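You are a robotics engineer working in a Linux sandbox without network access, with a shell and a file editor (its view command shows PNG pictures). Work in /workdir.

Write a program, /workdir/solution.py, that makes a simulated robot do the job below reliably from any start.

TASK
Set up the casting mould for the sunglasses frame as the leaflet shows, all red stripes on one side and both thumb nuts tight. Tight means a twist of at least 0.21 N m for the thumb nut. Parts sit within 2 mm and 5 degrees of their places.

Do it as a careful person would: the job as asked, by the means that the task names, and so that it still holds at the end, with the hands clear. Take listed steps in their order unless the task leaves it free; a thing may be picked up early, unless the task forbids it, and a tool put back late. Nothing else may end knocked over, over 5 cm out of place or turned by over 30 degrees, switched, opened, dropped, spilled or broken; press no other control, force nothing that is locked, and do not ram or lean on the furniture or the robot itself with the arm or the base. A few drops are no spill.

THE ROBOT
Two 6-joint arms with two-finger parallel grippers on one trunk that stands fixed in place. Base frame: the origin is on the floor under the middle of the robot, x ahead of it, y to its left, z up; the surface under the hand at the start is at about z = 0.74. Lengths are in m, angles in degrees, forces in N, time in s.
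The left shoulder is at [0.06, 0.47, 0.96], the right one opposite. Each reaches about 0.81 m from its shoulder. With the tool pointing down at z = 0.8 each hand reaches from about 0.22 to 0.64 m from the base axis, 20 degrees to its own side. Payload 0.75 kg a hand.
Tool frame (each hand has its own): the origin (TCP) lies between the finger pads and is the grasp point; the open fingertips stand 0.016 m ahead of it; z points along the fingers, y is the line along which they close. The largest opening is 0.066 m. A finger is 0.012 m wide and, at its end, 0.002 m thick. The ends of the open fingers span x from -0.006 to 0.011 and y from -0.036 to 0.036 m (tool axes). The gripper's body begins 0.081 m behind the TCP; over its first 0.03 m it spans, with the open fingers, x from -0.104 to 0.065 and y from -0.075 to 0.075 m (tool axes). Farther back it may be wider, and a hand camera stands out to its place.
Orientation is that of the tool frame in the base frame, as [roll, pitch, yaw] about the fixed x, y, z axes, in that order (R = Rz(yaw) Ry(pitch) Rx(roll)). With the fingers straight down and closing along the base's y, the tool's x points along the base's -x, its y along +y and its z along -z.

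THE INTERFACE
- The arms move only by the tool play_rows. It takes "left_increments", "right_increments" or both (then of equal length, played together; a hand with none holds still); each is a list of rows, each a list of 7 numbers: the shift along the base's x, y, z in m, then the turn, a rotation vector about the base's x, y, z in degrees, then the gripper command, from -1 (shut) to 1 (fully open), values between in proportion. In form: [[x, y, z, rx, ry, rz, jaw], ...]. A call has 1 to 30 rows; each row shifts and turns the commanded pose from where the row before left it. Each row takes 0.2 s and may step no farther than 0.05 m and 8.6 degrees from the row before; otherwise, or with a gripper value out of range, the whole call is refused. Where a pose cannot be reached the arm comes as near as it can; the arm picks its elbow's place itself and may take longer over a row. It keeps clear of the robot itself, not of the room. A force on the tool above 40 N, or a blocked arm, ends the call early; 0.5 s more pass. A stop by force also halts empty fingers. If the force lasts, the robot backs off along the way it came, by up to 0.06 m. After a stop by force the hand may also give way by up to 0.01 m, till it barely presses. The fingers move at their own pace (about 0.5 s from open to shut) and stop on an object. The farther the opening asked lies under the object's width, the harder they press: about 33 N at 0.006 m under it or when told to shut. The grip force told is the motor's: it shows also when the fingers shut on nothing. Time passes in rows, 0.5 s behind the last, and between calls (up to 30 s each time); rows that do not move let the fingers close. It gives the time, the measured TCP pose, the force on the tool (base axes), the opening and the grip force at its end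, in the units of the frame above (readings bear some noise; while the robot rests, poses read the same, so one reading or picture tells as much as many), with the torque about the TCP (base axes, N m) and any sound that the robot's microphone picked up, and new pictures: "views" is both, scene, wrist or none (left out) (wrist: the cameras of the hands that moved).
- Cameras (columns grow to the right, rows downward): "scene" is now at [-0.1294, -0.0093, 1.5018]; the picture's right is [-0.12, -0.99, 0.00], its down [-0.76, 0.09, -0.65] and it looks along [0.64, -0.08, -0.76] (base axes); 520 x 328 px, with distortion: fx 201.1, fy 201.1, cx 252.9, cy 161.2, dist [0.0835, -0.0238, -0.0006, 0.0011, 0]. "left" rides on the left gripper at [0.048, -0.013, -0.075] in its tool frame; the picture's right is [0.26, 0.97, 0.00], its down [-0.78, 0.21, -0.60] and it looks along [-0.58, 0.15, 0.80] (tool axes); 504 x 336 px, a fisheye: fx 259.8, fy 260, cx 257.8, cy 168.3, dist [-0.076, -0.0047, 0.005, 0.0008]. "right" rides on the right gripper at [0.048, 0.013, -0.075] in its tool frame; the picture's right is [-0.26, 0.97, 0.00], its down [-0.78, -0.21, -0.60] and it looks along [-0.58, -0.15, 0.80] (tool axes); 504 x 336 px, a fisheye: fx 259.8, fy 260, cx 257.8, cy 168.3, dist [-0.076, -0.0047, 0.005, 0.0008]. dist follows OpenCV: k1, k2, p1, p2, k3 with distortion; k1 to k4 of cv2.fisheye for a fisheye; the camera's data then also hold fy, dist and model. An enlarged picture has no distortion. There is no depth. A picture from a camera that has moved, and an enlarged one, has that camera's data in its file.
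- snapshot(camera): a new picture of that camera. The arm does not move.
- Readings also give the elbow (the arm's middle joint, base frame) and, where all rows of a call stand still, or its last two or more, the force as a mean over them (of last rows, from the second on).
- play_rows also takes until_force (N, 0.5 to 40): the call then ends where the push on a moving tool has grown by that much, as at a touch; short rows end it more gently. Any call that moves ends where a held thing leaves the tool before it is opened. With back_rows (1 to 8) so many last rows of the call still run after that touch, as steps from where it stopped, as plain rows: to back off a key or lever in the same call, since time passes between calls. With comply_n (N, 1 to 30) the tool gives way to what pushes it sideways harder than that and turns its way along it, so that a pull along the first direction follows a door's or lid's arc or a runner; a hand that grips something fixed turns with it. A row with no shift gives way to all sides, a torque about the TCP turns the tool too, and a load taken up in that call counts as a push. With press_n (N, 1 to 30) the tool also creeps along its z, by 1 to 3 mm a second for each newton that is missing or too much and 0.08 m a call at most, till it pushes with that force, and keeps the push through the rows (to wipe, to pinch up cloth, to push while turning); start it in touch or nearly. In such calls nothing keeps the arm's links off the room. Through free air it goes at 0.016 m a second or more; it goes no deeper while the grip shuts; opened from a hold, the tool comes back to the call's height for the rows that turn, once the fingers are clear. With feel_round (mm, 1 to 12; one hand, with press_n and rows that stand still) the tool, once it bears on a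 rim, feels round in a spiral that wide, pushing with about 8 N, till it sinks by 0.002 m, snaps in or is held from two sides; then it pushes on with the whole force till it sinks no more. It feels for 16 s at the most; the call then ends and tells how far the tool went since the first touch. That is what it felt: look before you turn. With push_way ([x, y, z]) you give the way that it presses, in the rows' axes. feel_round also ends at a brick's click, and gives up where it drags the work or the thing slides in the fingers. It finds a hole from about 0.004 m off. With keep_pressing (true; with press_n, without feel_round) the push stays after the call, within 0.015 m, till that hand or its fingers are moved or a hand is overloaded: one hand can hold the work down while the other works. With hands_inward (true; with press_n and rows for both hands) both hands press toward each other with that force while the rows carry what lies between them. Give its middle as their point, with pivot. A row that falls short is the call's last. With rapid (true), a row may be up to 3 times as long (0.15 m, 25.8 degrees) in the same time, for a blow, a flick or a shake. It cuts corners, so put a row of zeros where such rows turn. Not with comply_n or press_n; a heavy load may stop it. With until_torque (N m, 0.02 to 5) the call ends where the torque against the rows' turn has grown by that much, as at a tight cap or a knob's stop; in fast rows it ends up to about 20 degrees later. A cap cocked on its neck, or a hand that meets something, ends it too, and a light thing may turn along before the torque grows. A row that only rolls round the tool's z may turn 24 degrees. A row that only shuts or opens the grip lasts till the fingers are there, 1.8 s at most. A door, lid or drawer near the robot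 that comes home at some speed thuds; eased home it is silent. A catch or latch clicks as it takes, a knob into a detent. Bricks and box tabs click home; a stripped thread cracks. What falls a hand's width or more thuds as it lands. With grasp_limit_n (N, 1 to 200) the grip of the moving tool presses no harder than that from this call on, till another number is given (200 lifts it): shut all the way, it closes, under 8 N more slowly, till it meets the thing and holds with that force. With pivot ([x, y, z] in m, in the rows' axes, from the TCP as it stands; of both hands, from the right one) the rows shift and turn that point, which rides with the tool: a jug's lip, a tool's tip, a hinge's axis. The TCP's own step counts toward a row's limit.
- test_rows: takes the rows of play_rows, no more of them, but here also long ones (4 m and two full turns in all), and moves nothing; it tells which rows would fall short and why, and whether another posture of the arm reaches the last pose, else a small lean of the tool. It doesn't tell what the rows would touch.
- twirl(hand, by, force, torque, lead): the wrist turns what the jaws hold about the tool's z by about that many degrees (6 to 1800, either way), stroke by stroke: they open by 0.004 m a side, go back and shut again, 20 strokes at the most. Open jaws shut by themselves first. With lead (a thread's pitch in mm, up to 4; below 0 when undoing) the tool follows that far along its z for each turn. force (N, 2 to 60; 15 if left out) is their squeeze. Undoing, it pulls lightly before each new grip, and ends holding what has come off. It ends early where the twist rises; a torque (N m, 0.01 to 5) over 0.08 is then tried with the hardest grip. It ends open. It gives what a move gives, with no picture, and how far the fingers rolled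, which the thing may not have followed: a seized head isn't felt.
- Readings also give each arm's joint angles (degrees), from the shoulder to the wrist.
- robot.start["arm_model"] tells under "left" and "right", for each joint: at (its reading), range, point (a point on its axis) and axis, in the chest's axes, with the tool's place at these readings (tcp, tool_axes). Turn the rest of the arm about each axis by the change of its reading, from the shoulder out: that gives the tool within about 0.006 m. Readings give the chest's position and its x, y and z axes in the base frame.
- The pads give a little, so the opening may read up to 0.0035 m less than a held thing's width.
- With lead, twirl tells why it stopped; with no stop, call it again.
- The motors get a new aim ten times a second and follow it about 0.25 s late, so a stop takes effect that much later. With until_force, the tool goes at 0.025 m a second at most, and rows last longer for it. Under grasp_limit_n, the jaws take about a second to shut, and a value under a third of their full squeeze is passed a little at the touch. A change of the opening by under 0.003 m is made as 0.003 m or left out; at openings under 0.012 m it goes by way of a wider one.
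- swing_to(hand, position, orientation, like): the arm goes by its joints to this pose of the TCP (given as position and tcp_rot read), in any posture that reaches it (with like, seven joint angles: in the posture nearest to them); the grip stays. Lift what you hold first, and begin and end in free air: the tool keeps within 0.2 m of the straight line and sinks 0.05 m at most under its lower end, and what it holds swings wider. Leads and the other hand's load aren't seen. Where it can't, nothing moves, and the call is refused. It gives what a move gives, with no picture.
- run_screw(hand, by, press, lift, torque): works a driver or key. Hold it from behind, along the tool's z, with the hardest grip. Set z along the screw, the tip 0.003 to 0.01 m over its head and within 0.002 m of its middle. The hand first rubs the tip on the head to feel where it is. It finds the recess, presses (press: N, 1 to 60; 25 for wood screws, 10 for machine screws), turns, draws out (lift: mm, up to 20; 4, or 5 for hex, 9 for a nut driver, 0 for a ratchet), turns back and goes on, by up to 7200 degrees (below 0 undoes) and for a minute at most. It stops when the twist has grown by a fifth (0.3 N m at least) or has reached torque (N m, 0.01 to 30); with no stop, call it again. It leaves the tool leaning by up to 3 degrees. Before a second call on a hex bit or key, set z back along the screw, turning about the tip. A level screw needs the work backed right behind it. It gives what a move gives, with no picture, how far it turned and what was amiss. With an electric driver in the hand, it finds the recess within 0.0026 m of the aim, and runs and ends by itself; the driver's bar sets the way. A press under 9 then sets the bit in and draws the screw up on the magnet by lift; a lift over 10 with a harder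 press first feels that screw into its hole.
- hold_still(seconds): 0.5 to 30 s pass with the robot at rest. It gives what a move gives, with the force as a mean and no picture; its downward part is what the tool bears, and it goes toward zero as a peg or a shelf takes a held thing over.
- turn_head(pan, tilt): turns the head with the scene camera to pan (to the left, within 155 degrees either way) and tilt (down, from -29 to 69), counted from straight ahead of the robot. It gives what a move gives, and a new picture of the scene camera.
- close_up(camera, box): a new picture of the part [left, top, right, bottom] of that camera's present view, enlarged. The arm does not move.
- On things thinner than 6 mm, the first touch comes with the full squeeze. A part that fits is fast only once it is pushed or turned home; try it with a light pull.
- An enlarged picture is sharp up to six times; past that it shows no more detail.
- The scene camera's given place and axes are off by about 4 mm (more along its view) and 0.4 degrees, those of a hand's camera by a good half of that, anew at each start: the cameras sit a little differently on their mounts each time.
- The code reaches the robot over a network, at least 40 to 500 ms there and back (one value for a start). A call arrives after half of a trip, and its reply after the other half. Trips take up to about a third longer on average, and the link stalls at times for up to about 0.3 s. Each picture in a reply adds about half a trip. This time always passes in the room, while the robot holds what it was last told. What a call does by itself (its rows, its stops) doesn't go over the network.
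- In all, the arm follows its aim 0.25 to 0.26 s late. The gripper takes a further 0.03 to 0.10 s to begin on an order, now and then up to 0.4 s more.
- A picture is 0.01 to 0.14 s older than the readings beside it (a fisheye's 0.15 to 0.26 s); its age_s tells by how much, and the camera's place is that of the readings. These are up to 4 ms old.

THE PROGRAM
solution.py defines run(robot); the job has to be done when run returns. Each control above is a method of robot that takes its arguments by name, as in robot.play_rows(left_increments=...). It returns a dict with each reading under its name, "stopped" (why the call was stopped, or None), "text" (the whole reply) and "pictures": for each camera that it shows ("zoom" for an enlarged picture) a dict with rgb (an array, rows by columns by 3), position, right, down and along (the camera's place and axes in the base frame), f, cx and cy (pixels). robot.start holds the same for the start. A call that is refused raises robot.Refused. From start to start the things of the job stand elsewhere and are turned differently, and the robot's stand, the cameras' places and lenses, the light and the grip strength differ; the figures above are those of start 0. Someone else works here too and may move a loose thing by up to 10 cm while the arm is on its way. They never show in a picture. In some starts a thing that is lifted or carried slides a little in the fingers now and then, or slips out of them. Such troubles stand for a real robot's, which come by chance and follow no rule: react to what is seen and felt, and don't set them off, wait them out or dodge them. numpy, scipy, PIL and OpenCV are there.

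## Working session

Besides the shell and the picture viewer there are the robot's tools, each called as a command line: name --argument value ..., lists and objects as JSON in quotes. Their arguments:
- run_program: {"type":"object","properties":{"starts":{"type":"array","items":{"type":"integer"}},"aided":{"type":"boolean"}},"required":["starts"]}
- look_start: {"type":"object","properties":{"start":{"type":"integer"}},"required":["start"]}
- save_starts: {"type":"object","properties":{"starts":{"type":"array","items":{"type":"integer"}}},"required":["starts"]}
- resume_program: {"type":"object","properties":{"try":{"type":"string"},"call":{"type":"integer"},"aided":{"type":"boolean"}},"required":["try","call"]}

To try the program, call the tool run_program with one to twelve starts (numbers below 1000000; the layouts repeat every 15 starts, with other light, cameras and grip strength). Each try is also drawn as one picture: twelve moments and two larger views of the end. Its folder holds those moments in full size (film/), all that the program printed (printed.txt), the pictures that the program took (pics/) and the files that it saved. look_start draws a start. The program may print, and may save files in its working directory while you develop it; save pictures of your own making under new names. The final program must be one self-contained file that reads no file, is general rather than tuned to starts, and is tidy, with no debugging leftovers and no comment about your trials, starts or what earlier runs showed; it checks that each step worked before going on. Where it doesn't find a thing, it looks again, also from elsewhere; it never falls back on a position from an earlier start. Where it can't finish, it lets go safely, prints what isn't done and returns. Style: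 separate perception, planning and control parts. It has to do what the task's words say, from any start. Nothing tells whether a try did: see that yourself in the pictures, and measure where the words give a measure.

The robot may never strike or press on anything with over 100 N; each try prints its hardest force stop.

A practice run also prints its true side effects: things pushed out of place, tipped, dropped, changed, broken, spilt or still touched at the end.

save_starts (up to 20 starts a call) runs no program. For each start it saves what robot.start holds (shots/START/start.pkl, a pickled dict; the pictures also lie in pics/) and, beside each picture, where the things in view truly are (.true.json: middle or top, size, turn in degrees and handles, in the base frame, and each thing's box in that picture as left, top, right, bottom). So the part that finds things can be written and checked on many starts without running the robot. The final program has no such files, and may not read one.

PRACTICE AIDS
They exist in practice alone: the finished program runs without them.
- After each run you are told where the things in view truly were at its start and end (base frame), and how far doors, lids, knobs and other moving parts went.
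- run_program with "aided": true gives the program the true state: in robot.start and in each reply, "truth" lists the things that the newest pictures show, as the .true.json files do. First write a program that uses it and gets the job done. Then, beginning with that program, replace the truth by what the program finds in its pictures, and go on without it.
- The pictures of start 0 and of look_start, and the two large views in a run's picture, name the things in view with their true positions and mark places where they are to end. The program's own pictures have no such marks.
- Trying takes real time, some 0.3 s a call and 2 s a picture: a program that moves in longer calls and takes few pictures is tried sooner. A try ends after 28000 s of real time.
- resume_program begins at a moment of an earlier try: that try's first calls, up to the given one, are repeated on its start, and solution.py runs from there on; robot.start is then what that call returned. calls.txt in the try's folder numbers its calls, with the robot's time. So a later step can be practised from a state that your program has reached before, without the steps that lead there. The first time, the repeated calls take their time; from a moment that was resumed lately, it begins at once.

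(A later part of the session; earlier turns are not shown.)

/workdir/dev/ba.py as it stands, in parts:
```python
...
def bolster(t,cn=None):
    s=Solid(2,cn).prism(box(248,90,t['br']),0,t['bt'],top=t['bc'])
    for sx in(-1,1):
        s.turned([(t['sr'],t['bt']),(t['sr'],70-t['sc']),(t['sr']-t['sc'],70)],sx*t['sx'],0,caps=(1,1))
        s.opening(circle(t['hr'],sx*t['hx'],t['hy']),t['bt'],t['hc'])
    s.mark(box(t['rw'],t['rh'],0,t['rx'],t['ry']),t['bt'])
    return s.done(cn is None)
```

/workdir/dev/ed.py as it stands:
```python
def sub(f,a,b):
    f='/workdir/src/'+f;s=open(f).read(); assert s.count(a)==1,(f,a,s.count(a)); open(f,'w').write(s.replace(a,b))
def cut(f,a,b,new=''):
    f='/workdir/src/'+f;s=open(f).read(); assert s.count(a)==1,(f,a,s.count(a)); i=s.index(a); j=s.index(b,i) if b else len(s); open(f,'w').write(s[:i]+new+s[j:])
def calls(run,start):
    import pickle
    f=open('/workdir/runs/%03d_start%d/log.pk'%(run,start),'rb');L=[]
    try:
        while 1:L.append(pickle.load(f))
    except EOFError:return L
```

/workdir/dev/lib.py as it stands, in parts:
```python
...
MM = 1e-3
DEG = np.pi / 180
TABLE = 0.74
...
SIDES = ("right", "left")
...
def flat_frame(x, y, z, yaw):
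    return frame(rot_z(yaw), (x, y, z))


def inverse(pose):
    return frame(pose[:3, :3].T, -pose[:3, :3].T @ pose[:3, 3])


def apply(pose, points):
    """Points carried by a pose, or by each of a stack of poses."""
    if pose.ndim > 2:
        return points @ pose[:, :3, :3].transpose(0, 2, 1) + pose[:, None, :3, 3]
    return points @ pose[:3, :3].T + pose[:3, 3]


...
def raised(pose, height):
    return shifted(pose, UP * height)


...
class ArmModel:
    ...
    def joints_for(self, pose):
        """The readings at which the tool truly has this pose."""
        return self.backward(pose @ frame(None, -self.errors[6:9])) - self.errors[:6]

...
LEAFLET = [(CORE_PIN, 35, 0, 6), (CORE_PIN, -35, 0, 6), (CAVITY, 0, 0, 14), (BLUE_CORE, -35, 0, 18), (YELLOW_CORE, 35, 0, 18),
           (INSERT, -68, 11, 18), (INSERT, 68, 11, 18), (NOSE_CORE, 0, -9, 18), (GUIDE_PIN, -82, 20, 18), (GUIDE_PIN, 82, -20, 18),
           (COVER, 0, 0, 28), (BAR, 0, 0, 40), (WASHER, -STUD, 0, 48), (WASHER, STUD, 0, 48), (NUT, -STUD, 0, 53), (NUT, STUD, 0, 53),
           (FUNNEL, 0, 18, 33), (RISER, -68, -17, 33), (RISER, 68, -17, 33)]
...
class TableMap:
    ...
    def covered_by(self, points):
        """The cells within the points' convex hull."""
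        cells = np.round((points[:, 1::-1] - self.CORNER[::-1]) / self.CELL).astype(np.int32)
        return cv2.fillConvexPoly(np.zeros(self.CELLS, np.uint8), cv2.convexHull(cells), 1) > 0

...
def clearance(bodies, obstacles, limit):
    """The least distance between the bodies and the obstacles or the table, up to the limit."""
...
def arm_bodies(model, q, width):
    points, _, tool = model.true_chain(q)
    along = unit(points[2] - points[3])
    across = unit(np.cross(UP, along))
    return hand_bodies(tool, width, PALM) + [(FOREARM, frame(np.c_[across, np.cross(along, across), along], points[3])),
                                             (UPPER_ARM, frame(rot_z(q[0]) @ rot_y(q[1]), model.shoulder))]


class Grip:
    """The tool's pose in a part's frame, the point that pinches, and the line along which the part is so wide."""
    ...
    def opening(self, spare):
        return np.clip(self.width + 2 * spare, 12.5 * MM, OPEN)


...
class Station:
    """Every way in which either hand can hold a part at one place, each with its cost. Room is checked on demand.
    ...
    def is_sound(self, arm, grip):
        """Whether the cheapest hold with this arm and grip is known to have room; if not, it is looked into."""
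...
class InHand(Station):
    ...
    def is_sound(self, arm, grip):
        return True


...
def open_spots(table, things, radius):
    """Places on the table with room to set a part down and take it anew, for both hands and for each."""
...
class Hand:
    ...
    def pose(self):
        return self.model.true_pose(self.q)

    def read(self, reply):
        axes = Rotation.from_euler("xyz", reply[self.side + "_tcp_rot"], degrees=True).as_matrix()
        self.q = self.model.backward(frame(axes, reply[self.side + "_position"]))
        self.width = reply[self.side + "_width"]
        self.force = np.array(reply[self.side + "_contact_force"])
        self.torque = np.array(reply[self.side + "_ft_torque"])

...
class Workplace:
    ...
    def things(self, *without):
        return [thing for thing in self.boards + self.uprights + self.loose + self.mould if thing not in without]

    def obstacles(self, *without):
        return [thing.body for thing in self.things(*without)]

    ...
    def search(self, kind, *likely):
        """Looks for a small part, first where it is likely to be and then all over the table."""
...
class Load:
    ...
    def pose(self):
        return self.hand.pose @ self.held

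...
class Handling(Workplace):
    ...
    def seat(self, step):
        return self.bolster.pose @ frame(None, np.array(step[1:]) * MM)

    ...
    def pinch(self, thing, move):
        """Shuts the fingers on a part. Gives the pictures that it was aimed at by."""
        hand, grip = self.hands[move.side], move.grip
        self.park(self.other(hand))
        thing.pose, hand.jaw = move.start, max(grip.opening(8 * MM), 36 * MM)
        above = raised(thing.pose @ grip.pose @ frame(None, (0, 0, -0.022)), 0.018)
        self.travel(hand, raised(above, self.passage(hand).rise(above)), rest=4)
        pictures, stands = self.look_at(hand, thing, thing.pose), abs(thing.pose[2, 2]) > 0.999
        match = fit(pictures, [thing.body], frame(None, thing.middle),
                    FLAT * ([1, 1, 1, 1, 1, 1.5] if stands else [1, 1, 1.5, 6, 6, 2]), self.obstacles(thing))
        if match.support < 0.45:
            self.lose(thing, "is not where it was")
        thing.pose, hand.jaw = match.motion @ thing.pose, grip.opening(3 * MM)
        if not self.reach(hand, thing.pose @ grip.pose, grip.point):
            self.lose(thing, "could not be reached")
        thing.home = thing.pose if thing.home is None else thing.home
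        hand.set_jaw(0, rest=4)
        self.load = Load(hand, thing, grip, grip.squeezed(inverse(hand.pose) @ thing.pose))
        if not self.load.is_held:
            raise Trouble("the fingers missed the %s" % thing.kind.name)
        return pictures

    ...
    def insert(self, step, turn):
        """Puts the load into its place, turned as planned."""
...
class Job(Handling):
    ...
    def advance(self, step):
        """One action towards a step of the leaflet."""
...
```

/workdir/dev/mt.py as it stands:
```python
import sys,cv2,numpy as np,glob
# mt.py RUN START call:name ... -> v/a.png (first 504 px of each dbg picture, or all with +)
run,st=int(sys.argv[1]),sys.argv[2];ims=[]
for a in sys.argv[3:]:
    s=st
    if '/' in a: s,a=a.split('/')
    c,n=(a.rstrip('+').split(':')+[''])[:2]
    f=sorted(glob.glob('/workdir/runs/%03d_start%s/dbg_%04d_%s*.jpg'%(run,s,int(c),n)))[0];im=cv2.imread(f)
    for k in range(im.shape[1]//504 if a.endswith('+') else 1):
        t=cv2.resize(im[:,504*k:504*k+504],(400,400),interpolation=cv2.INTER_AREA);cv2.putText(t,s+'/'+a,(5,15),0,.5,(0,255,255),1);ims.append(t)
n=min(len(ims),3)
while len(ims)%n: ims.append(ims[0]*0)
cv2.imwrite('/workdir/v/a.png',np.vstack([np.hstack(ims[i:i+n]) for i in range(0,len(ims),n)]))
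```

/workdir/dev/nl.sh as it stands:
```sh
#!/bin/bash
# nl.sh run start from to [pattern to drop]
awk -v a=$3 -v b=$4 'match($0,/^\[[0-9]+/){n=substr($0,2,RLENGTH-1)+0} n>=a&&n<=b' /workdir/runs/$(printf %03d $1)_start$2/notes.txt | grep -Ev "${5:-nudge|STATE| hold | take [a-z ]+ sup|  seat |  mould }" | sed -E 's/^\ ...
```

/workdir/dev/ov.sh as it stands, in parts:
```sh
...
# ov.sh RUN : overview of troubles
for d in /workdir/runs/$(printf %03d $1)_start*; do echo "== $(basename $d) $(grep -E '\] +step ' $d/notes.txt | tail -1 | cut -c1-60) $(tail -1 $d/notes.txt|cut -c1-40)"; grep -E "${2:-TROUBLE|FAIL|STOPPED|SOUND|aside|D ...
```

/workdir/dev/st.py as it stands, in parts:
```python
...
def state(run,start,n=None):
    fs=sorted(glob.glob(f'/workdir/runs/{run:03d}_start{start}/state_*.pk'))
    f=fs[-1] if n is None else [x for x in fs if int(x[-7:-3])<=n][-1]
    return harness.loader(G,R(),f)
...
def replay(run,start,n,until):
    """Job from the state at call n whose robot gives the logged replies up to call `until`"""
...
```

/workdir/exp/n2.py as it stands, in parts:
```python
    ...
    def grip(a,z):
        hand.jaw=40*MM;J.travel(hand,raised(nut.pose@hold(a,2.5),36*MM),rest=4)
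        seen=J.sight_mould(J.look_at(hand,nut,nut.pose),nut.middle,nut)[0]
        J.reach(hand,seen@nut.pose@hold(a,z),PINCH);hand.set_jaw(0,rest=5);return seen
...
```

```bash
cd /workdir; python3 - <<'E'
import sys; sys.path.insert(0,'dev')
from st import *
J=replay(29,3,451,465)
J.advance(LEAFLET[7])
l=J.load
g=Grip(inverse(l.held),l.grip.point,l.grip.line,l.grip.width)
models=[J.models[s] for s in SIDES]
S=Station(models,l.thing.kind,[g],J.seat(LEAFLET[7]),J.obstacles(l.thing),30*MM,1.5*MM,2.5*MM)
print(S.is_sound(0,0),S.costs)
tool=J.seat(LEAFLET[7])@g.pose
for h in (0,1.5,3,6):
  q=models[0].joints_for(raised(tool,h*MM))
  print(h,[(t.kind.name if t.kind else 'x',round(c/MM,2)) for t in J.things(l.thing) if (c:=clearance(arm_bodies(models[0],q,g.opening(2.5*MM)),[t.body],3*MM))<3*MM])
sp=open_spots(J.table,J.things(l.thing),l.thing.solid.radius)
for s in sp:
  for yaw in (0,90,180,270):
    S=Station(models,l.thing.kind,[g],flat_frame(*s,TABLE,yaw*DEG)@l.thing.kind.rests[0],J.obstacles(l.thing));print(s,yaw,S.costs.ravel())
print(J.bolster.pose[:2,3])
im=J.table.top.astype(np.uint8)*128
for t in J.things(l.thing): im[J.table.covered_by(apply(t.pose,t.solid.corners))]=255
print(J.table.places[0,0],J.table.places[-1,-1],im.shape)
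cv2.imwrite('v/a.png',im[::-1,::-1])
E
```

```text
False [[[inf inf]]

 [[inf inf]]]
0 [('cavity plate', np.float64(2.39)), ('yellow lens core', np.float64(-0.38))]
1.5 [('yellow lens core', np.float64(0.26))]
3 [('yellow lens core', np.float64(0.89))]
6 [('yellow lens core', np.float64(2.17))]
[ 0.59 -0.02] 0 [inf inf inf inf]
[ 0.59 -0.02] 90 [inf inf inf inf]
[ 0.59 -0.02] 180 [inf inf inf inf]
[ 0.59 -0.02] 270 [inf inf inf inf]
[ 0.58 -0.11] 0 [inf inf inf inf]
[ 0.58 -0.11] 90 [inf inf inf inf]
[ 0.58 -0.11] 180 [inf inf inf inf]
[ 0.58 -0.11] 270 [inf inf inf inf]
[0.59 0.03] 0 [inf inf inf inf]
[0.59 0.03] 90 [inf inf inf inf]
[0.59 0.03] 180 [inf inf inf inf]
[0.59 0.03] 270 [inf inf inf inf]
[ 0.47 -0.04]
[ 0.15 -0.8 ] [1.05 0.7 ] (360, 600)
```

```bash
cd /workdir; cat > dev/mv.py <<'E'
import sys,pickle,numpy as np
from ed import calls
# mv.py RUN START : TROUBLE 'not where' context
import re
run,st=int(sys.argv[1]),int(sys.argv[2])
L=open('/workdir/runs/%03d_start%d/notes.txt'%(run,st)).read().split('\n')
for i,l in enumerate(L):
    if 'not where' in l:
        for k in L[i-3:i+1]+[x for x in L[i+1:i+60] if ' plan ' in x or 'fit pinch' in x][:2]:
            if 'STATE' not in k: print(re.sub(r' +',' ',re.sub(r'\|[0-9|]+\]','',k))[:110])
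E
cd dev; python3 mv.py 29 14; python3 mv.py 29 1; python3 mv.py 29 11; grep found ../runs/029_start14/notes.txt ../runs/029_start1/notes.txt | cut -c1-700; cd ..; python3 dev/mt.py 29 14 685:p 967:p 1155:p 1238:p 1/191:p 11/1545:s
```

```text
[666 carry 12 washer
[682 plan washer right cost 0.71 w20 final True lean 20>20 q [ 53. 54. 55. 12. 55. 138.] end [399. 56. 788.]
[685 fit pinch mm [ 4.26 -3.5 0.14] deg [-0. -0.01 -0.1 ] sup 0.15 n 491
[685 TROUBLE the washer is not where it was
[701 plan washer right cost 0.72 w20 final True lean 20>20 q [ 53. 54. 55. 12. 55. 138.] end [399. 56. 788.]
[704 fit pinch mm [ 0.43 -0.15 0.1 ] deg [-0.32 -0.09 0.15] sup 0.69 n 479
[963 plan thumb nut right cost 0.60 w28 final True lean 0>0 q [ 46. 34. 88. -2. 58. -135.] end [ 394. -133. 79
[967 fit pinch mm [-2.8 1.76 -0.07] deg [ 0.03 -0.01 0.38] sup 0.10 n 317
[967 TROUBLE the thumb nut is not where it was
[983 plan thumb nut right cost 0.60 w28 final True lean 0>0 q [ 46. 34. 88. -2. 58. -135.] end [ 394. -133. 79
[986 fit pinch mm [-0.72 0.47 -0.77] deg [-0.3 -0.15 0.53] sup 0.72 n 323
[1152 plan funnel right cost 0.60 w34 final True lean 0>0 q [ 52. 47. 61. -2. 71. -124.] end [401. -41. 773.]
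[1155 fit pinch mm [-6.56 2.6 -0.12] deg [-0.03 0.03 -0.34] sup 0.15 n 516
[1155 TROUBLE the funnel is not where it was
[1172 plan funnel right cost 2.62 w34 final False lean 10>18 q [ 43. 51. 67. -21. 56. 129.] end [506. -92. 744
[1175 fit pinch mm [ 0.85 0.05 -0.52] deg [-0.06 -0.72 1.14] sup 0.67 n 618
[1235 plan riser right cost 0.63 w12 final True lean 10>10 q [ 56. 52. 55. 6. 66. 132.] end [371. 31. 773.]
[1238 fit pinch mm [ 4.8 -0.22 0.03] deg [-0.06 0.08 0. ] sup 0.07 n 279
[1238 TROUBLE the riser is not where it was
[1256 plan riser right cost 0.63 w12 final True lean 10>10 q [ 56. 52. 55. 6. 66. 132.] end [371. 31. 773.]
[1259 fit pinch mm [-0.82 -0.91 0.3 ] deg [-0.14 -0.2 -0.14] sup 0.79 n 281
[187 plan core pin right cost 1.13 w8 final True lean 3>40 q [ 66. 55. 66. -42. 73. -66.] end [401. -58. 746.]
[191 fit pinch mm [-0.95 -1.61 0.01] deg [-0.39 2.1 -4.36] sup 0.29 n 228
[191 TROUBLE the core pin is not where it was
[207 plan core pin right cost 1.04 w8 final True lean 12>35 q [ 64. 53. 67. -38. 70. -69.] end [401. -58. 746.
[210 fit pinch mm [ 0.16 -0.54 1.07] deg [-2.06 0.03 0.43] sup 0.65 n 228
[1539 centre [ 0.3 -0.85 -0.86] [ 0.28 -0.33 0.02]
[1545 fit sight_mould mm [-0.28 0.21 -1.06] deg [0.06 0.34 0.28] sup 0.55 n 3082
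[1545 fit sight_mould mm [-0.28 0.21 -1.07] deg [0.06 0.33 0.28] sup 0.55 n 3084
[1545 TROUBLE the mould is not where it was
../runs/029_start14/notes.txt:[84|150|278|59]   found  cavit[390 253 766]1.0 cover[485 273 765]1.0 clamp[563 289 763]1.0 blue [ 370 -445  763]1.0 yello[ 356 -248  763]1.0 funne[ 580 -262  763]1.0 nose [ 467 -336  763]1.0 thumb[ 415 -345  760]1.0 thumb[ 531 -458  751]0.9 hinge[ 436 -188  751]1.0 hinge[ 328 -188  750]1.0 washe[ 470 -286  761]1.0 washe[ 469 -230  762]1.0 riser[ 457 -470  746]-0.0 riser[ 536 -244  768]1.0 core [ 413 -385  759]1.0 core [ 424 -456  754]1.0 guide[ 535 -184  751]-1.0
../runs/029_start1/notes.txt:[86|156|282|61]   found  cavit[358 197 767]1.0 cover[455 185 766]1.0 clamp[536 177 762]1.0 blue [ 427 -495  763]1.0 yello[ 347 -264  763]1.0 funne[ 587 -336  763]1.0 nose [ 334 -366  763]1.0 thumb[ 553 -497  760]1.0 thumb[ 533 -425  760]1.0 hinge[ 440 -231  745]0.0 hinge[ 406 -242  751]1.0 washe[ 475 -283  762]1.0 washe[ 475 -339  762]1.0 riser[ 588 -452  763]1.0 riser[ 541 -296  768]1.0 core [ 382 -505  752]0.7 core [ 486 -504  749]0.8 guide[ 582 -377  750]-1.0 guide[ 418 -396  755]-1.0
```

View /workdir/v/a.png

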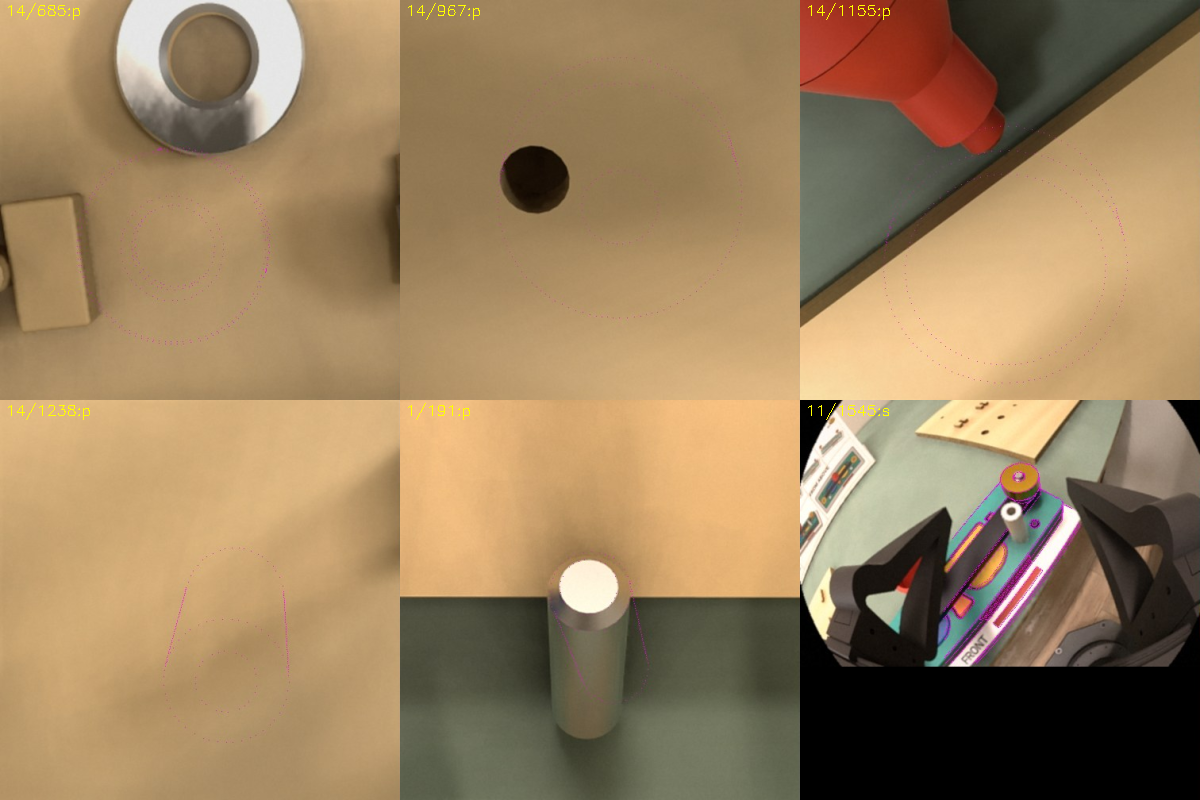

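```bash
cd /workdir; python3 - <<'E'
import sys; sys.path.insert(0,'dev')
from st import *
import glob
last={}
for f in sorted(glob.glob('runs/029_start14/state_*.pk')):
    n=int(f[-7:-3]);J=state(29,14,n)
    now={'%s%s%.1f'%(t.kind.name[:5],(t.middle/MM).round(0).astype(int),t.pose[2,2]) for t in J.loose}
    if last and now-last: print(n,'gone',last-now,'new',now-last)
    last=now
E
W=200 dev/nl.sh 29 14 640 668 'STATE|fit |nudge'; grep -n "moved\|someone\|slip" runs/029_start14/calls.txt | head; ls runs/029_start14 | grep -v "dbg_\|state_"
```

```text
685 gone {'washe[ 470 -286  761]1.0', 'washe[ 469 -230  762]1.0'} new {'washe[ 472 -199  762]-1.0'}
742 gone {'washe[ 472 -199  762]-1.0'} new {'washe[ 455 -228  755]-1.0'}
1196 gone set() new {'funne[ 510 -113  752]0.3'}
645 seat clamp bar side 1.1 high 1.1..3.2 lean 2.6 sup 0.78 n 1593 2
645 TRUTH clamp b [399 -43 784]
649 seat clamp bar side 0.6 high 0.2..0.5 lean 0.2 sup 0.74 n 3458 4
649 TRUTH clamp b [399 -43 784]
649 step 12 washer
649 plan washer right cost 0.71 w20 final True lean 20>20 q [53. 54. 55. 12. 55. 138.] end [399. 56. 788.]
661 pinch [-0.26 0.34 -1.75] [-0.01 0.62 0.02]
665 carry 12 washer
665 replan washer right cost 0.73 w20 final True lean 30>30 q [51. 50. 66. 26. 44. 125.] end [399. 56. 788.]
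666 STOPPED play_rows stopped in row 6 (right hand): the held thing left the tool; the commanded pose is now the measured one
666 TROUBLE the right arm was stopped: stopped in row 6 (right hand): the held thing left the tool; the commanded pose is now the measured one
666 carry 12 washer
calls.txt
film
film.png
log.pk
notes.txt
pics
printed.txt
solution.py
```

```bash
cd /workdir; ls runs/029_start14/film; python3 - <<'E'
import sys; sys.path.insert(0,'dev')
from st import *
from ed import calls
import glob
L=calls(29,14)
J=state(29,14,666)
print([(t.kind.name[:5],(t.middle/MM).round(0)) for t in J.loose])
# where the right hand pinched after each search
for k in (712,993,1182,1266):
    for j in range(k-8,k+6):
        c=L[j]
        if c['name']=='play_rows' and 'right_increments' in c['kw'] and c['kw']['right_increments'][0][6]==-1: print(j,c['r']['right_position'],c['r']['right_width']);break
# hand path at the slip
for j in (664,665,666,667,668,669):
    c=L[j]
    if c['name']=='play_rows': print(j,c['r']['right_position'],c['r']['right_width'],c['r']['time'])
fs=sorted(glob.glob('runs/029_start14/film/*'))
ims=[cv2.imread(f) for f in fs][:12];print(ims[0].shape)
h,w=ims[0].shape[:2]
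T=[cv2.resize(i[int(.42*h):int(.72*h),int(.48*w):int(.8*w)],(400,240),interpolation=cv2.INTER_CUBIC) for i in ims[3:12]]
cv2.imwrite('v/a.png',np.vstack([np.hstack(T[i:i+3]) for i in (0,3,6)]))
E
```

```text
00_0s.png
01_69s.png
02_121s.png
03_283s.png
04_543s.png
05_750s.png
06_1033s.png
07_1284s.png
08_1758s.png
09_2411s.png
10_2677s.png
11_3086s.png
[('funne', array([ 580., -262.,  763.])), ('thumb', array([ 415., -345.,  760.])), ('thumb', array([ 531., -458.,  751.])), ('washe', array([ 470., -286.,  761.])), ('washe', array([ 469., -230.,  762.])), ('riser', array([ 457., -470.,  746.])), ('riser', array([ 536., -244.,  768.]))]
714 [0.4832, -0.2013, 0.7723] 0.0206
994 [0.352, -0.2837, 0.7735] 0.0265
1182 [0.6176, -0.2607, 0.7725] 0.0328
1267 [0.5372, -0.2208, 0.7844] 0.0105
666 [0.476, -0.2058, 0.811] 0.0 1427.2
667 [0.4764, -0.2059, 0.8111] 0.0 1428.5
668 [0.4764, -0.2059, 0.8112] 0.0 1429.7
669 [0.4395, -0.189, 0.8804] 0.066 1432.4
(400, 640, 3)
```

View /workdir/v/a.png

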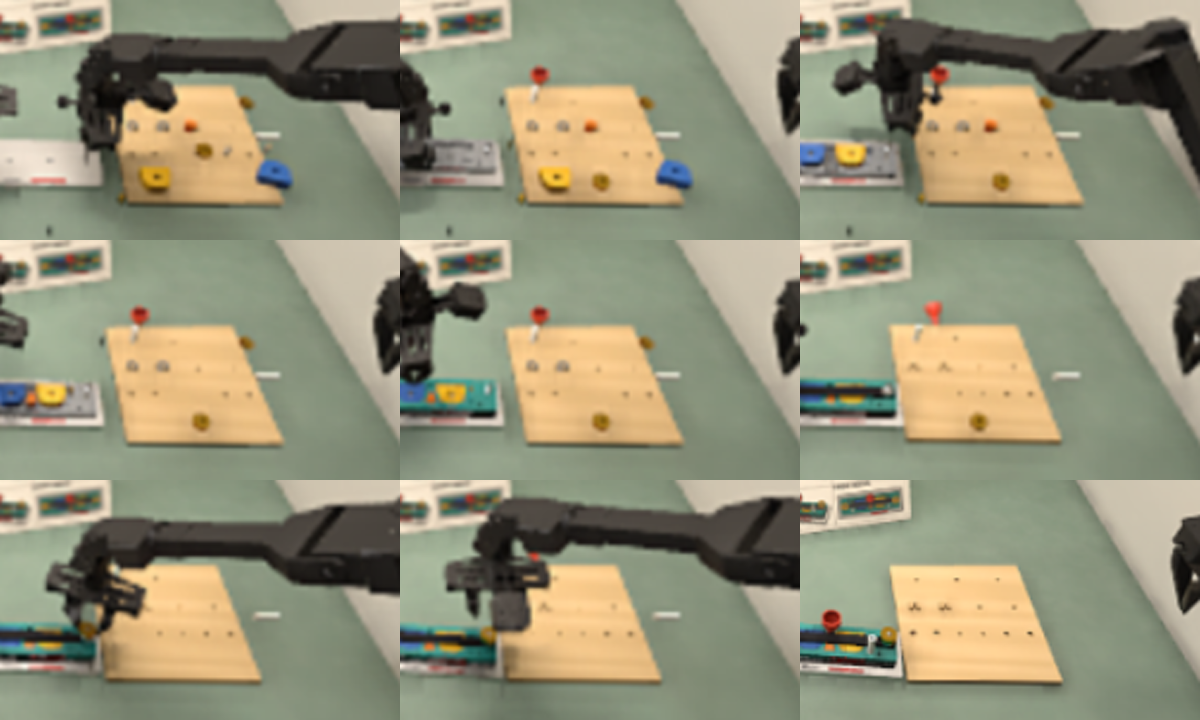

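```bash
cd /workdir; W=140 dev/nl.sh 29 14 650 666 'STATE|carry|TROUB|STOP'; python3 - <<'E'
import sys; sys.path.insert(0,'dev')
from ed import calls
L=calls(29,14)
for j in range(661,667):
    c=L[j]
    if c['name']=='play_rows': print(j,c['r']['right_position'],c['r']['right_width'],c['r']['right_contact_force'])
E
ls runs/029_start14/dbg_06[56]* runs/029_start14/dbg_07[0-5]* | xargs -n1 basename | tr '\n' ' '; python3 dev/mt.py 29 14 653:p+ 665:c+ 704:p+
```

```text
653 fit pinch mm [-0.33 -0.08 0.94] deg [-0.29 -0.24 -0.91] sup 0.69 n 480
655 nudge z40.2 err [-1.29 1.18 -0.18] [-0.25 0.42 -0.12] dq [0.33 1.24 0.13] F [-17. -6. 4.] w25.8
656 nudge z40.2 err [0.4 0.61 -1.03] [-0.03 0.13 0.] dq [-0.08 0.14 -0.19] F [-5. -2. 2.] w25.8
657 nudge z29.2 err [1.7 -0.14 2.13] [0.07 -0.06 -0.06] dq [-0.11 0.87 -0.09] F [-6. -3. 4.] w25.8
658 nudge z29.2 err [0.55 -0.43 1.14] [-0.23 0.11 0.14] dq [0.08 0.11 0.06] F [-7. -3. 4.] w25.8
659 nudge z23.7 err [-0.87 -0.23 0.05] [-0.2 0.71 0.2] dq [-0.07 0.88 -0.15] F [-8. -2. 4.] w25.8
660 nudge z21.2 err [-2.08 0.1 -1.09] [-0.23 1.01 -0.] dq [-0.03 0.39 0.11] F [-11. -4. 4.] w25.8
661 nudge z21.2 err [-0.12 0.42 -1.75] [-0.01 0.62 0.02] dq [0.01 0.09 -0.16] F [-9. -4. 4.] w25.8
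661 pinch [-0.26 0.34 -1.75] [-0.01 0.62 0.02]
665 fit check_hold mm [0.07 -0.01 1.28] deg [-1.62 -9.3 -0.8] sup 0.66 n 577
665 fit check_hold mm [0.06 -0.01 1.27] deg [-1.69 -9.5 -0.6] sup 0.66 n 578
665 fit check_hold mm [0.07 -0.01 1.29] deg [-1.71 -9.19 -0.4] sup 0.66 n 577
665 replan washer right cost 0.73 w20 final True lean 30>30 q [51. 50. 66. 26. 44. 125.] end [399. 56. 788.]
661 [0.4795, -0.2886, 0.7701] 0.0258 [-9.1, -4.5, 3.7]
662 [0.4797, -0.2884, 0.77] 0.0207 [-5.9, -3.7, 4.2]
663 [0.4772, -0.2888, 0.7964] 0.0207 [-2.6, -1.3, -13.2]
666 [0.476, -0.2058, 0.811] 0.0 [-8.9, -4.6, -1.3]
dbg_0653_pinch.jpg dbg_0665_check_hold.jpg dbg_0704_pinch.jpg dbg_0717_check_hold.jpg dbg_0721_check_hold.jpg dbg_0721_sight_mould.jpg dbg_0742_measure.jpg dbg_0742_sight_mould.jpg dbg_0745_pinch.jpg dbg_0754_check_hold.jpg dbg_0758_check_hold.jpg dbg_0758_sight_mould.jpg 
```

View /workdir/v/a.png

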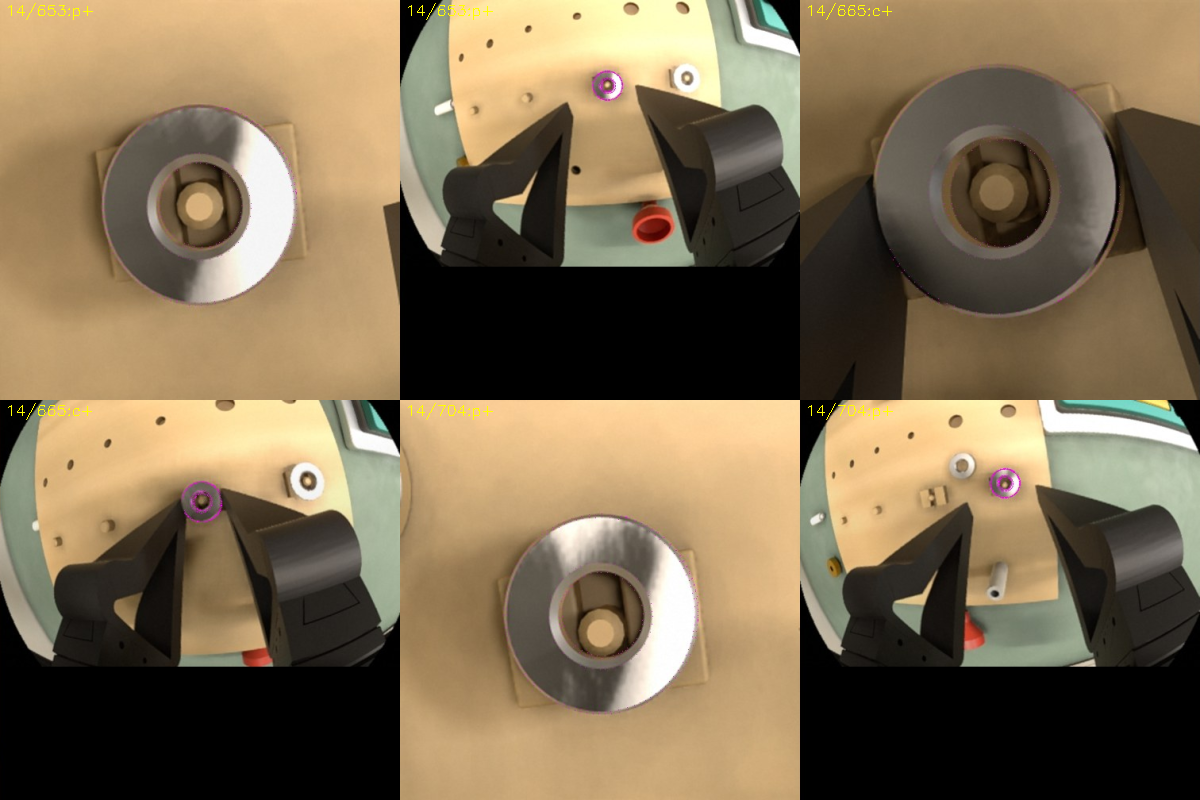

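```bash
cd /workdir; python3 - <<'E'
import sys,re,glob; sys.path.insert(0,'dev')
from ed import calls
import numpy as np,collections
W=collections.defaultdict(list)
for run,sts in ((25,(0,4,7)),(29,(6,8,11,14))):
  for s in sts:
    L=calls(run,s);name=None
    for l in open('runs/%03d_start%d/notes.txt'%(run,s)):
        m=re.search(r'\] +(plan|aside) (.*?) (left|right) cost \S+ w(\d+).*lean (\d+)',l)
        if m: name,side,w,lean=m.group(2),m.group(3),m.group(4),m.group(5)
        m=re.search(r'^\[(\d+).*\] +pinch \[(.*?)\]',l)
        if m and name:
            n=int(m.group(1))
            if n+2<len(L) and L[n+2]['name']=='play_rows':
              a,b=L[n+1]['r'],L[n+2]['r'];W[name,w].append(a[side+'_width']*1e3)
              if name=='washer': print(run,s,n,'lean',lean,'zerr',m.group(2).split()[2],'w',a[side+'_width'],b[side+'_width'],'dz %.0f'%((b[side+'_position'][2]-a[side+'_position'][2])*1e3),'Fz',b[side+'_contact_force'][2],'yaw',a[side+'_tcp_rot'][2])
            name=None
for k,v in W.items(): print(k,np.round(np.percentile(v,[0,50,100]),1),len(v))
E
W=130 dev/nl.sh 29 11 735 960 'STATE|carry|nudge|fit |replan|pinch|centre|bear' | head -70
```

```text
735 sink [-0.31 0.33 26.63] [-0.09 0.01 0.15]
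736 sink [-0.14 -0.07 22.83] [-0.09 0.01 0.05]
737 sink [-0.2 -0.06 17.73] [-0.1 -0.07 -0.11]
738 sink [0.41 -0.14 12.94] [-0.11 -0.17 0.02]
739 sink [0.28 -0.36 7.23] [-0. -0.09 0.09]
740 sink [-0.03 -0.03 3.72] [0.11 -0.01 0.05]
741 home [0.07 0.11 3.52] [0.22 0.07 0.12]
747 seat clamp bar side 1.5 high 0.5..2.6 lean 2.3 sup 0.76 n 1628 2
747 TRUTH clamp b [421 -91 785]
750 seat clamp bar side 1.6 high -1.0..0.9 lean 0.9 sup 0.77 n 3143 4
750 TRUTH clamp b [421 -91 785]
753 seat clamp bar side 1.5 high -0.5..1.1 lean 3.2 sup 0.74 n 4500 6
753 TRUTH clamp b [421 -91 785]
756 seat clamp bar side 1.4 high -0.2..0.9 lean 3.1 sup 0.72 n 6673 8
756 TRUTH clamp b [421 -91 785]
756 TROUBLE the clamp bar does not sit right
756 step 11 clamp bar
758 plan clamp bar right cost 0.68 w18 final True lean 3>0 q [48. 45. 71. -2. 63. -42.] end [417. -90. 780.]
784 near [-1.48 -0.07 1.22] [0.37 0.11 -0.03]
785 sink [-1.04 0.45 31.31] [0.47 0.01 -0.03]
792 home [-0.75 -0.22 30.62] [0.27 0.01 -0.03]
792 TROUBLE the clamp bar does not go into its place
804 near [0.37 0.09 4.1] [0.71 -0.66 -0.08]
805 sink [0.46 0.34 30.65] [0.51 -0.36 -0.08]
811 sink [0.15 -2.01 15.25] [-0.58 0.25 0.1]
812 sink [-0.06 -1.83 7.59] [-0.68 0.54 0.08]
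813 sink [0.01 -1.34 1.03] [-0.88 0.74 0.07]
814 home [0.11 -0.94 1.03] [-0.88 0.74 0.07]
820 seat clamp bar side 0.8 high 0.1..3.1 lean 1.5 sup 0.76 n 1539 2
820 TRUTH clamp b [420 -91 785]
823 seat clamp bar side 0.6 high -1.0..1.9 lean 2.3 sup 0.74 n 3014 4
823 TRUTH clamp b [420 -91 785]
826 seat clamp bar side 0.7 high -1.2..2.0 lean 2.1 sup 0.74 n 4530 6
826 TRUTH clamp b [420 -91 785]
829 seat clamp bar side 0.5 high -0.8..1.7 lean 2.3 sup 0.74 n 5822 8
829 TRUTH clamp b [420 -91 785]
829 step 12 washer
829 plan washer right cost 0.65 w20 final True lean 10>10 q [51. 54. 53. 5. 64. 140.] end [420. 8. 793.]
858 near [0.66 0.05 1.3] [-0.27 0.03 -0.08]
859 sink [0.3 -0.75 21.31] [-0.35 0.13 0.33]
863 sink [0.76 -0.36 12.29] [-0.47 0.13 0.]
864 sink [0.55 0.13 10.11] [-0.25 0.02 0.47]
867 sink [0.38 -0.08 6.39] [-0.66 0.32 0.23]
868 sink [0.29 0.42 3.32] [-0.46 0.32 0.31]
869 sink [0.54 0.42 3.32] [-0.36 0.32 0.01]
872 home [0.2 -0.28 0.52] [-0.65 0.62 0.17]
878 seat washer side 1.1 high 0.5..0.8 lean 0.8 sup 0.69 n 423 2
878 TRUTH thick w [423 5 791] bolster [420 -92 775]
878 step 13 washer
878 plan washer right cost 0.60 w20 final True lean 0>0 q [39. 32. 93. -2. 53. 39.] end [413. -187. 793.]
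900 near [0.13 -0.27 4.25] [0.24 -0.29 0.16]
901 sink [0.43 -0.07 20.27] [0.03 -0.19 0.14]
903 sink [0.08 -0.89 11.16] [-0.27 0.4 0.23]
904 sink [-0.13 -0.81 5.39] [-0.69 0.4 0.11]
905 sink [-0.12 -0.76 1.61] [-0.68 0.6 0.3]
906 sink [0.44 -0.07 1.49] [-0.49 0.5 0.]
907 home [-0.17 -0.32 1.41] [-0.48 0.7 0.]
913 seat washer side 0.6 high 0.0..1.4 lean 3.9 sup 0.69 n 421 2
913 TRUTH thick w [416 -189 791] thick w [423 5 791]
916 seat washer side 0.6 high -0.1..1.2 lean 3.7 sup 0.67 n 815 4
916 TRUTH thick w [416 -189 791] thick w [423 5 791]
919 seat washer side 0.6 high -0.0..1.3 lean 3.7 sup 0.66 n 1261 6
919 TRUTH thick w [416 -189 791] thick w [423 5 791]
922 seat washer side 0.7 high -0.2..1.2 lean 4.1 sup 0.66 n 1676 8
922 TRUTH thick w [416 -189 791] thick w [423 5 791]
922 TROUBLE the washer does not sit right
922 step 13 washer
924 plan washer right cost 0.60 w20 final True lean 4>0 q [39. 32. 93. -2. 53. 39.] end [414. -187. 793.]
946 seat washer side 0.2 high 0.3..1.4 lean 3.0 sup 0.67 n 424 2
946 TRUTH thick w [416 -188 791] thick w [423 5 791]
```

```bash
cd /workdir; cat > dev/wd.py <<'E'
import sys,re,glob; sys.path.insert(0,'/workdir/dev')
from ed import calls
import numpy as np,collections
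W=collections.defaultdict(list)
for run in map(int,sys.argv[2:]):
  for d in sorted(glob.glob('/workdir/runs/%03d_start*'%run)):
    s=int(d.split('start')[1]);L=calls(run,s);name=None
    for l in open(d+'/notes.txt'):
        m=re.search(r'\] +(plan|aside) (.*?) (left|right) cost \S+ w(\d+).*lean (\d+)',l)
        if m: name,side,w,lean=m.group(2),m.group(3),m.group(4),m.group(5)
        m=re.search(r'^\[(\d+).*\] +pinch +\[(.*?)\]',l)
        if m and name:
            n=int(m.group(1))
            if n+2<len(L) and L[n+2]['name']=='play_rows':
              a,b=L[n+1]['r'],L[n+2]['r'];W[name,w].append(a[side+'_width']*1e3)
              if re.search(sys.argv[1],name): print(run,s,n,name,'lean',lean,'zerr',m.group(2).split()[2],'w',a[side+'_width'],b[side+'_width'],'dz %.0f'%((b[side+'_position'][2]-a[side+'_position'][2])*1e3),'Fz',b[side+'_contact_force'][2],'yaw',a[side+'_tcp_rot'][2])
            name=None
print('; '.join('%s %s %s %d'%(k[0][:6],k[1],np.round(np.percentile(v,[0,50,100]),1),len(v)) for k,v in W.items()))
E
python3 dev/wd.py washer 25 29
```

```text
25 0 738 washer lean 20 zerr 0.13 w 0.0187 0.0187 dz 34 Fz -7.1 yaw 145.4
25 0 775 washer lean 0 zerr -0.57 w 0.0184 0.0184 dz 33 Fz -8.7 yaw 76.4
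25 4 323 washer lean 20 zerr 0.47 w 0.0 0.0 dz -0 Fz 6.8 yaw -127.7
25 4 351 washer lean 20 zerr -1. w 0.0187 0.0186 dz 35 Fz -6.9 yaw -133.6
25 4 383 washer lean 0 zerr -0.02 w 0.0184 0.0184 dz 34 Fz -7.2 yaw -164.9
25 7 280 washer lean 20 zerr 0.62 w 0.0188 0.0188 dz 30 Fz -7.6 yaw -92.1
25 7 318 washer lean 0 zerr 0.49 w 0.0185 0.0185 dz 33 Fz -7.5 yaw -21.4
29 11 843 washer lean 10 zerr -0.29 w 0.0184 0.0184 dz 31 Fz -7.7 yaw 159.1
29 11 889 washer lean 0 zerr 0.15 w 0.0186 0.0186 dz 32 Fz -8.1 yaw -58.9
29 11 934 washer lean 4 zerr 0.25 w 0.0186 0.0186 dz -1 Fz 4.4 yaw 2.1
29 11 967 washer lean 4 zerr 0.52 w 0.0186 0.0186 dz -1 Fz 6.0 yaw 0.9
29 14 661 washer lean 20 zerr -1.75 w 0.0207 0.0207 dz 26 Fz -13.2 yaw -174.8
29 14 713 washer lean 20 zerr 0.95 w 0.0206 0.0185 dz 34 Fz -7.4 yaw -173.9
29 14 750 washer lean 0 zerr -0.02 w 0.0187 0.0187 dz 33 Fz -8.0 yaw 160.9
29 6 682 washer lean 10 zerr -1.09 w 0.0185 0.0185 dz 34 Fz -8.2 yaw -154.9
29 6 714 washer lean 0 zerr -0.71 w 0.0187 0.0187 dz 31 Fz -8.3 yaw -167.2
29 8 973 washer lean 20 zerr 0.26 w 0.0186 0.0186 dz 31 Fz -8.2 yaw -133.9
29 8 1012 washer lean 0 zerr -1.56 w 0.0186 0.0186 dz 31 Fz -7.6 yaw 94.9
core p 8 [6.4 6.6 6.8] 20; cavity 60 [59.6 59.8 59.9] 12; blue l 38 [36.7 37.  37.1] 10; yellow 38 [36.7 37.  37.1] 10; yellow 49 [48.3 48.3 48.3] 2; hinge  10 [8.7 8.8 9. ] 22; nose c 20 [18.6 18.7 18.7] 10; guide  6 [4.3 4.6 4.8] 17; cover  60 [59.2 59.4 59.4] 10; clamp  18 [17.1 17.2 17.9] 8; washer 20 [ 0.  18.6 20.7] 18; thumb  28 [26.4 26.5 26.9] 14; funnel 34 [32.6 32.8 33. ] 10; riser 12 [10.5 10.8 17.8] 26; nose c 15 [14.3 15.6 18.2] 4; hinge  6 [5. 5. 5.] 1
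```

```bash
cd /workdir; cat >> dev/ins.py <<'E'
ENT=dict(core=8,guid=10,hing=5,rise=7,funn=7,nose=10,blue=16,yell=16,cavi=56,cove=42,clam=30,wash=22,thum=8+7.5*0)
if sys.argv[1]=='LEVELS':
  import collections
  D=collections.defaultdict(list)
  for r in rows:
    if not r['ev']: continue
    e=ENT[r['name'][:4]];seq=[]
    for k,v in r['ev'][1:]:
        if k not in('sink','bear'): break
        seq.append('%s%.1f'%('' if k=='bear' else '/',e-v[2]))
        if e-v[2]>2.2: break
    if len(seq)>1: D[r['name'][:4]].append(' '.join(seq))
    else: D[r['name'][:4]].append('ok')
  for k,v in D.items(): print(k,v.count('ok'),'ok |',' | '.join(x for x in v if x!='ok'))
E
python3 dev/ins.py LEVELS 29
```

```text
core 4 ok | /-1.2 -1.2 2.1 7.1 | /-0.1 2.8 | /0.2 0.4 3.2 | /-0.1 1.7 4.9 | /-1.3 -1.3 4.6 | /0.5 1.8 4.2 | /1.2 5.4 | /2.0 3.8 | /-0.4 -0.4 3.2 | /-1.2 -1.2 -0.9 -0.9 -0.8 -0.4 -0.1 | /-1.1 2.9
cavi 4 ok | /2.0 6.5 | /2.0 7.1 | /1.3 5.7
blue 6 ok | /-0.6 0.5 3.1
yell 5 ok | /1.5 3.3 | /1.4 4.8
hing 0 ok | /-0.6 1.0 3.2 | /0.2 1.0 3.1 | /0.7 1.3 2.1 3.7 | /-0.2 -0.2 0.0 0.7 1.6 2.3 | /1.4 2.7 | /0.8 1.0 1.3 3.0 | /0.1 1.0 2.1 2.9 | /1.7 2.1 4.1 | /-0.4 -0.3 -0.3 -0.1 -0.2 2.3 | /0.9 1.8 3.2 | /-1.2 -0.5 -0.5 -0.4 -0.4 -0.4 -0.2 | /-0.4 -0.2 0.6 2.5 | /1.5 1.9 3.9
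nose 4 ok | 
guid 1 ok | /1.2 1.2 1.4 1.6 1.6 1.6 1.7 | /1.8 1.7 1.8 2.0 2.0 2.1 2.8 | /0.6 0.5 0.6 0.8 0.8 1.0 1.0 | /1.7 3.7 | /2.1 3.7 | /0.3 0.4 3.7 | /-1.2 -1.2 -1.2 -1.2 2.2 5.9 | /0.4 0.5 0.8 0.9 1.0 0.9 1.0 | /0.8 0.8 0.9 0.9 0.9 1.0 1.1 | /0.7 0.7 0.8 1.1 6.3 | /0.2 0.0 0.1 0.2 0.2 0.3 0.3 | /0.3 0.3 0.3 0.3 0.2 0.3 0.3 | /0.7 0.6 0.6 0.8 0.8 0.8 0.9 | /-0.2 -0.3 -0.3 -0.2 -0.2 -0.2 -0.2 | /-0.4 1.9 5.5
cove 4 ok | 
clam 3 ok | /-1.3 -1.3 -1.3 -1.2 -1.1 -0.7 -0.6 | /-0.6 -0.7 -0.6 -0.5 0.7 7.7 | /0.5 4.7
wash 3 ok | /0.7 1.4 1.4 7.1 | /1.7 3.9 | /0.6 4.0 | /0.1 3.9 | /-0.9 -0.7 1.6 8.9
thum 8 ok | 
funn 1 ok | /-0.3 0.5 3.6 | /1.2 3.6 | /-0.1 0.2 4.7
rise 3 ok | /2.1 6.2 | /1.9 2.3 | /-0.2 -0.2 -0.1 3.4 | /0.2 0.0 0.0 0.1 0.0 0.3 0.5 | /0.2 0.3 0.1 0.4 0.3 0.3 0.4 | /0.9 7.1 | /-0.7 -0.6 -0.6 -0.7 -0.6 1.5 6.4
```

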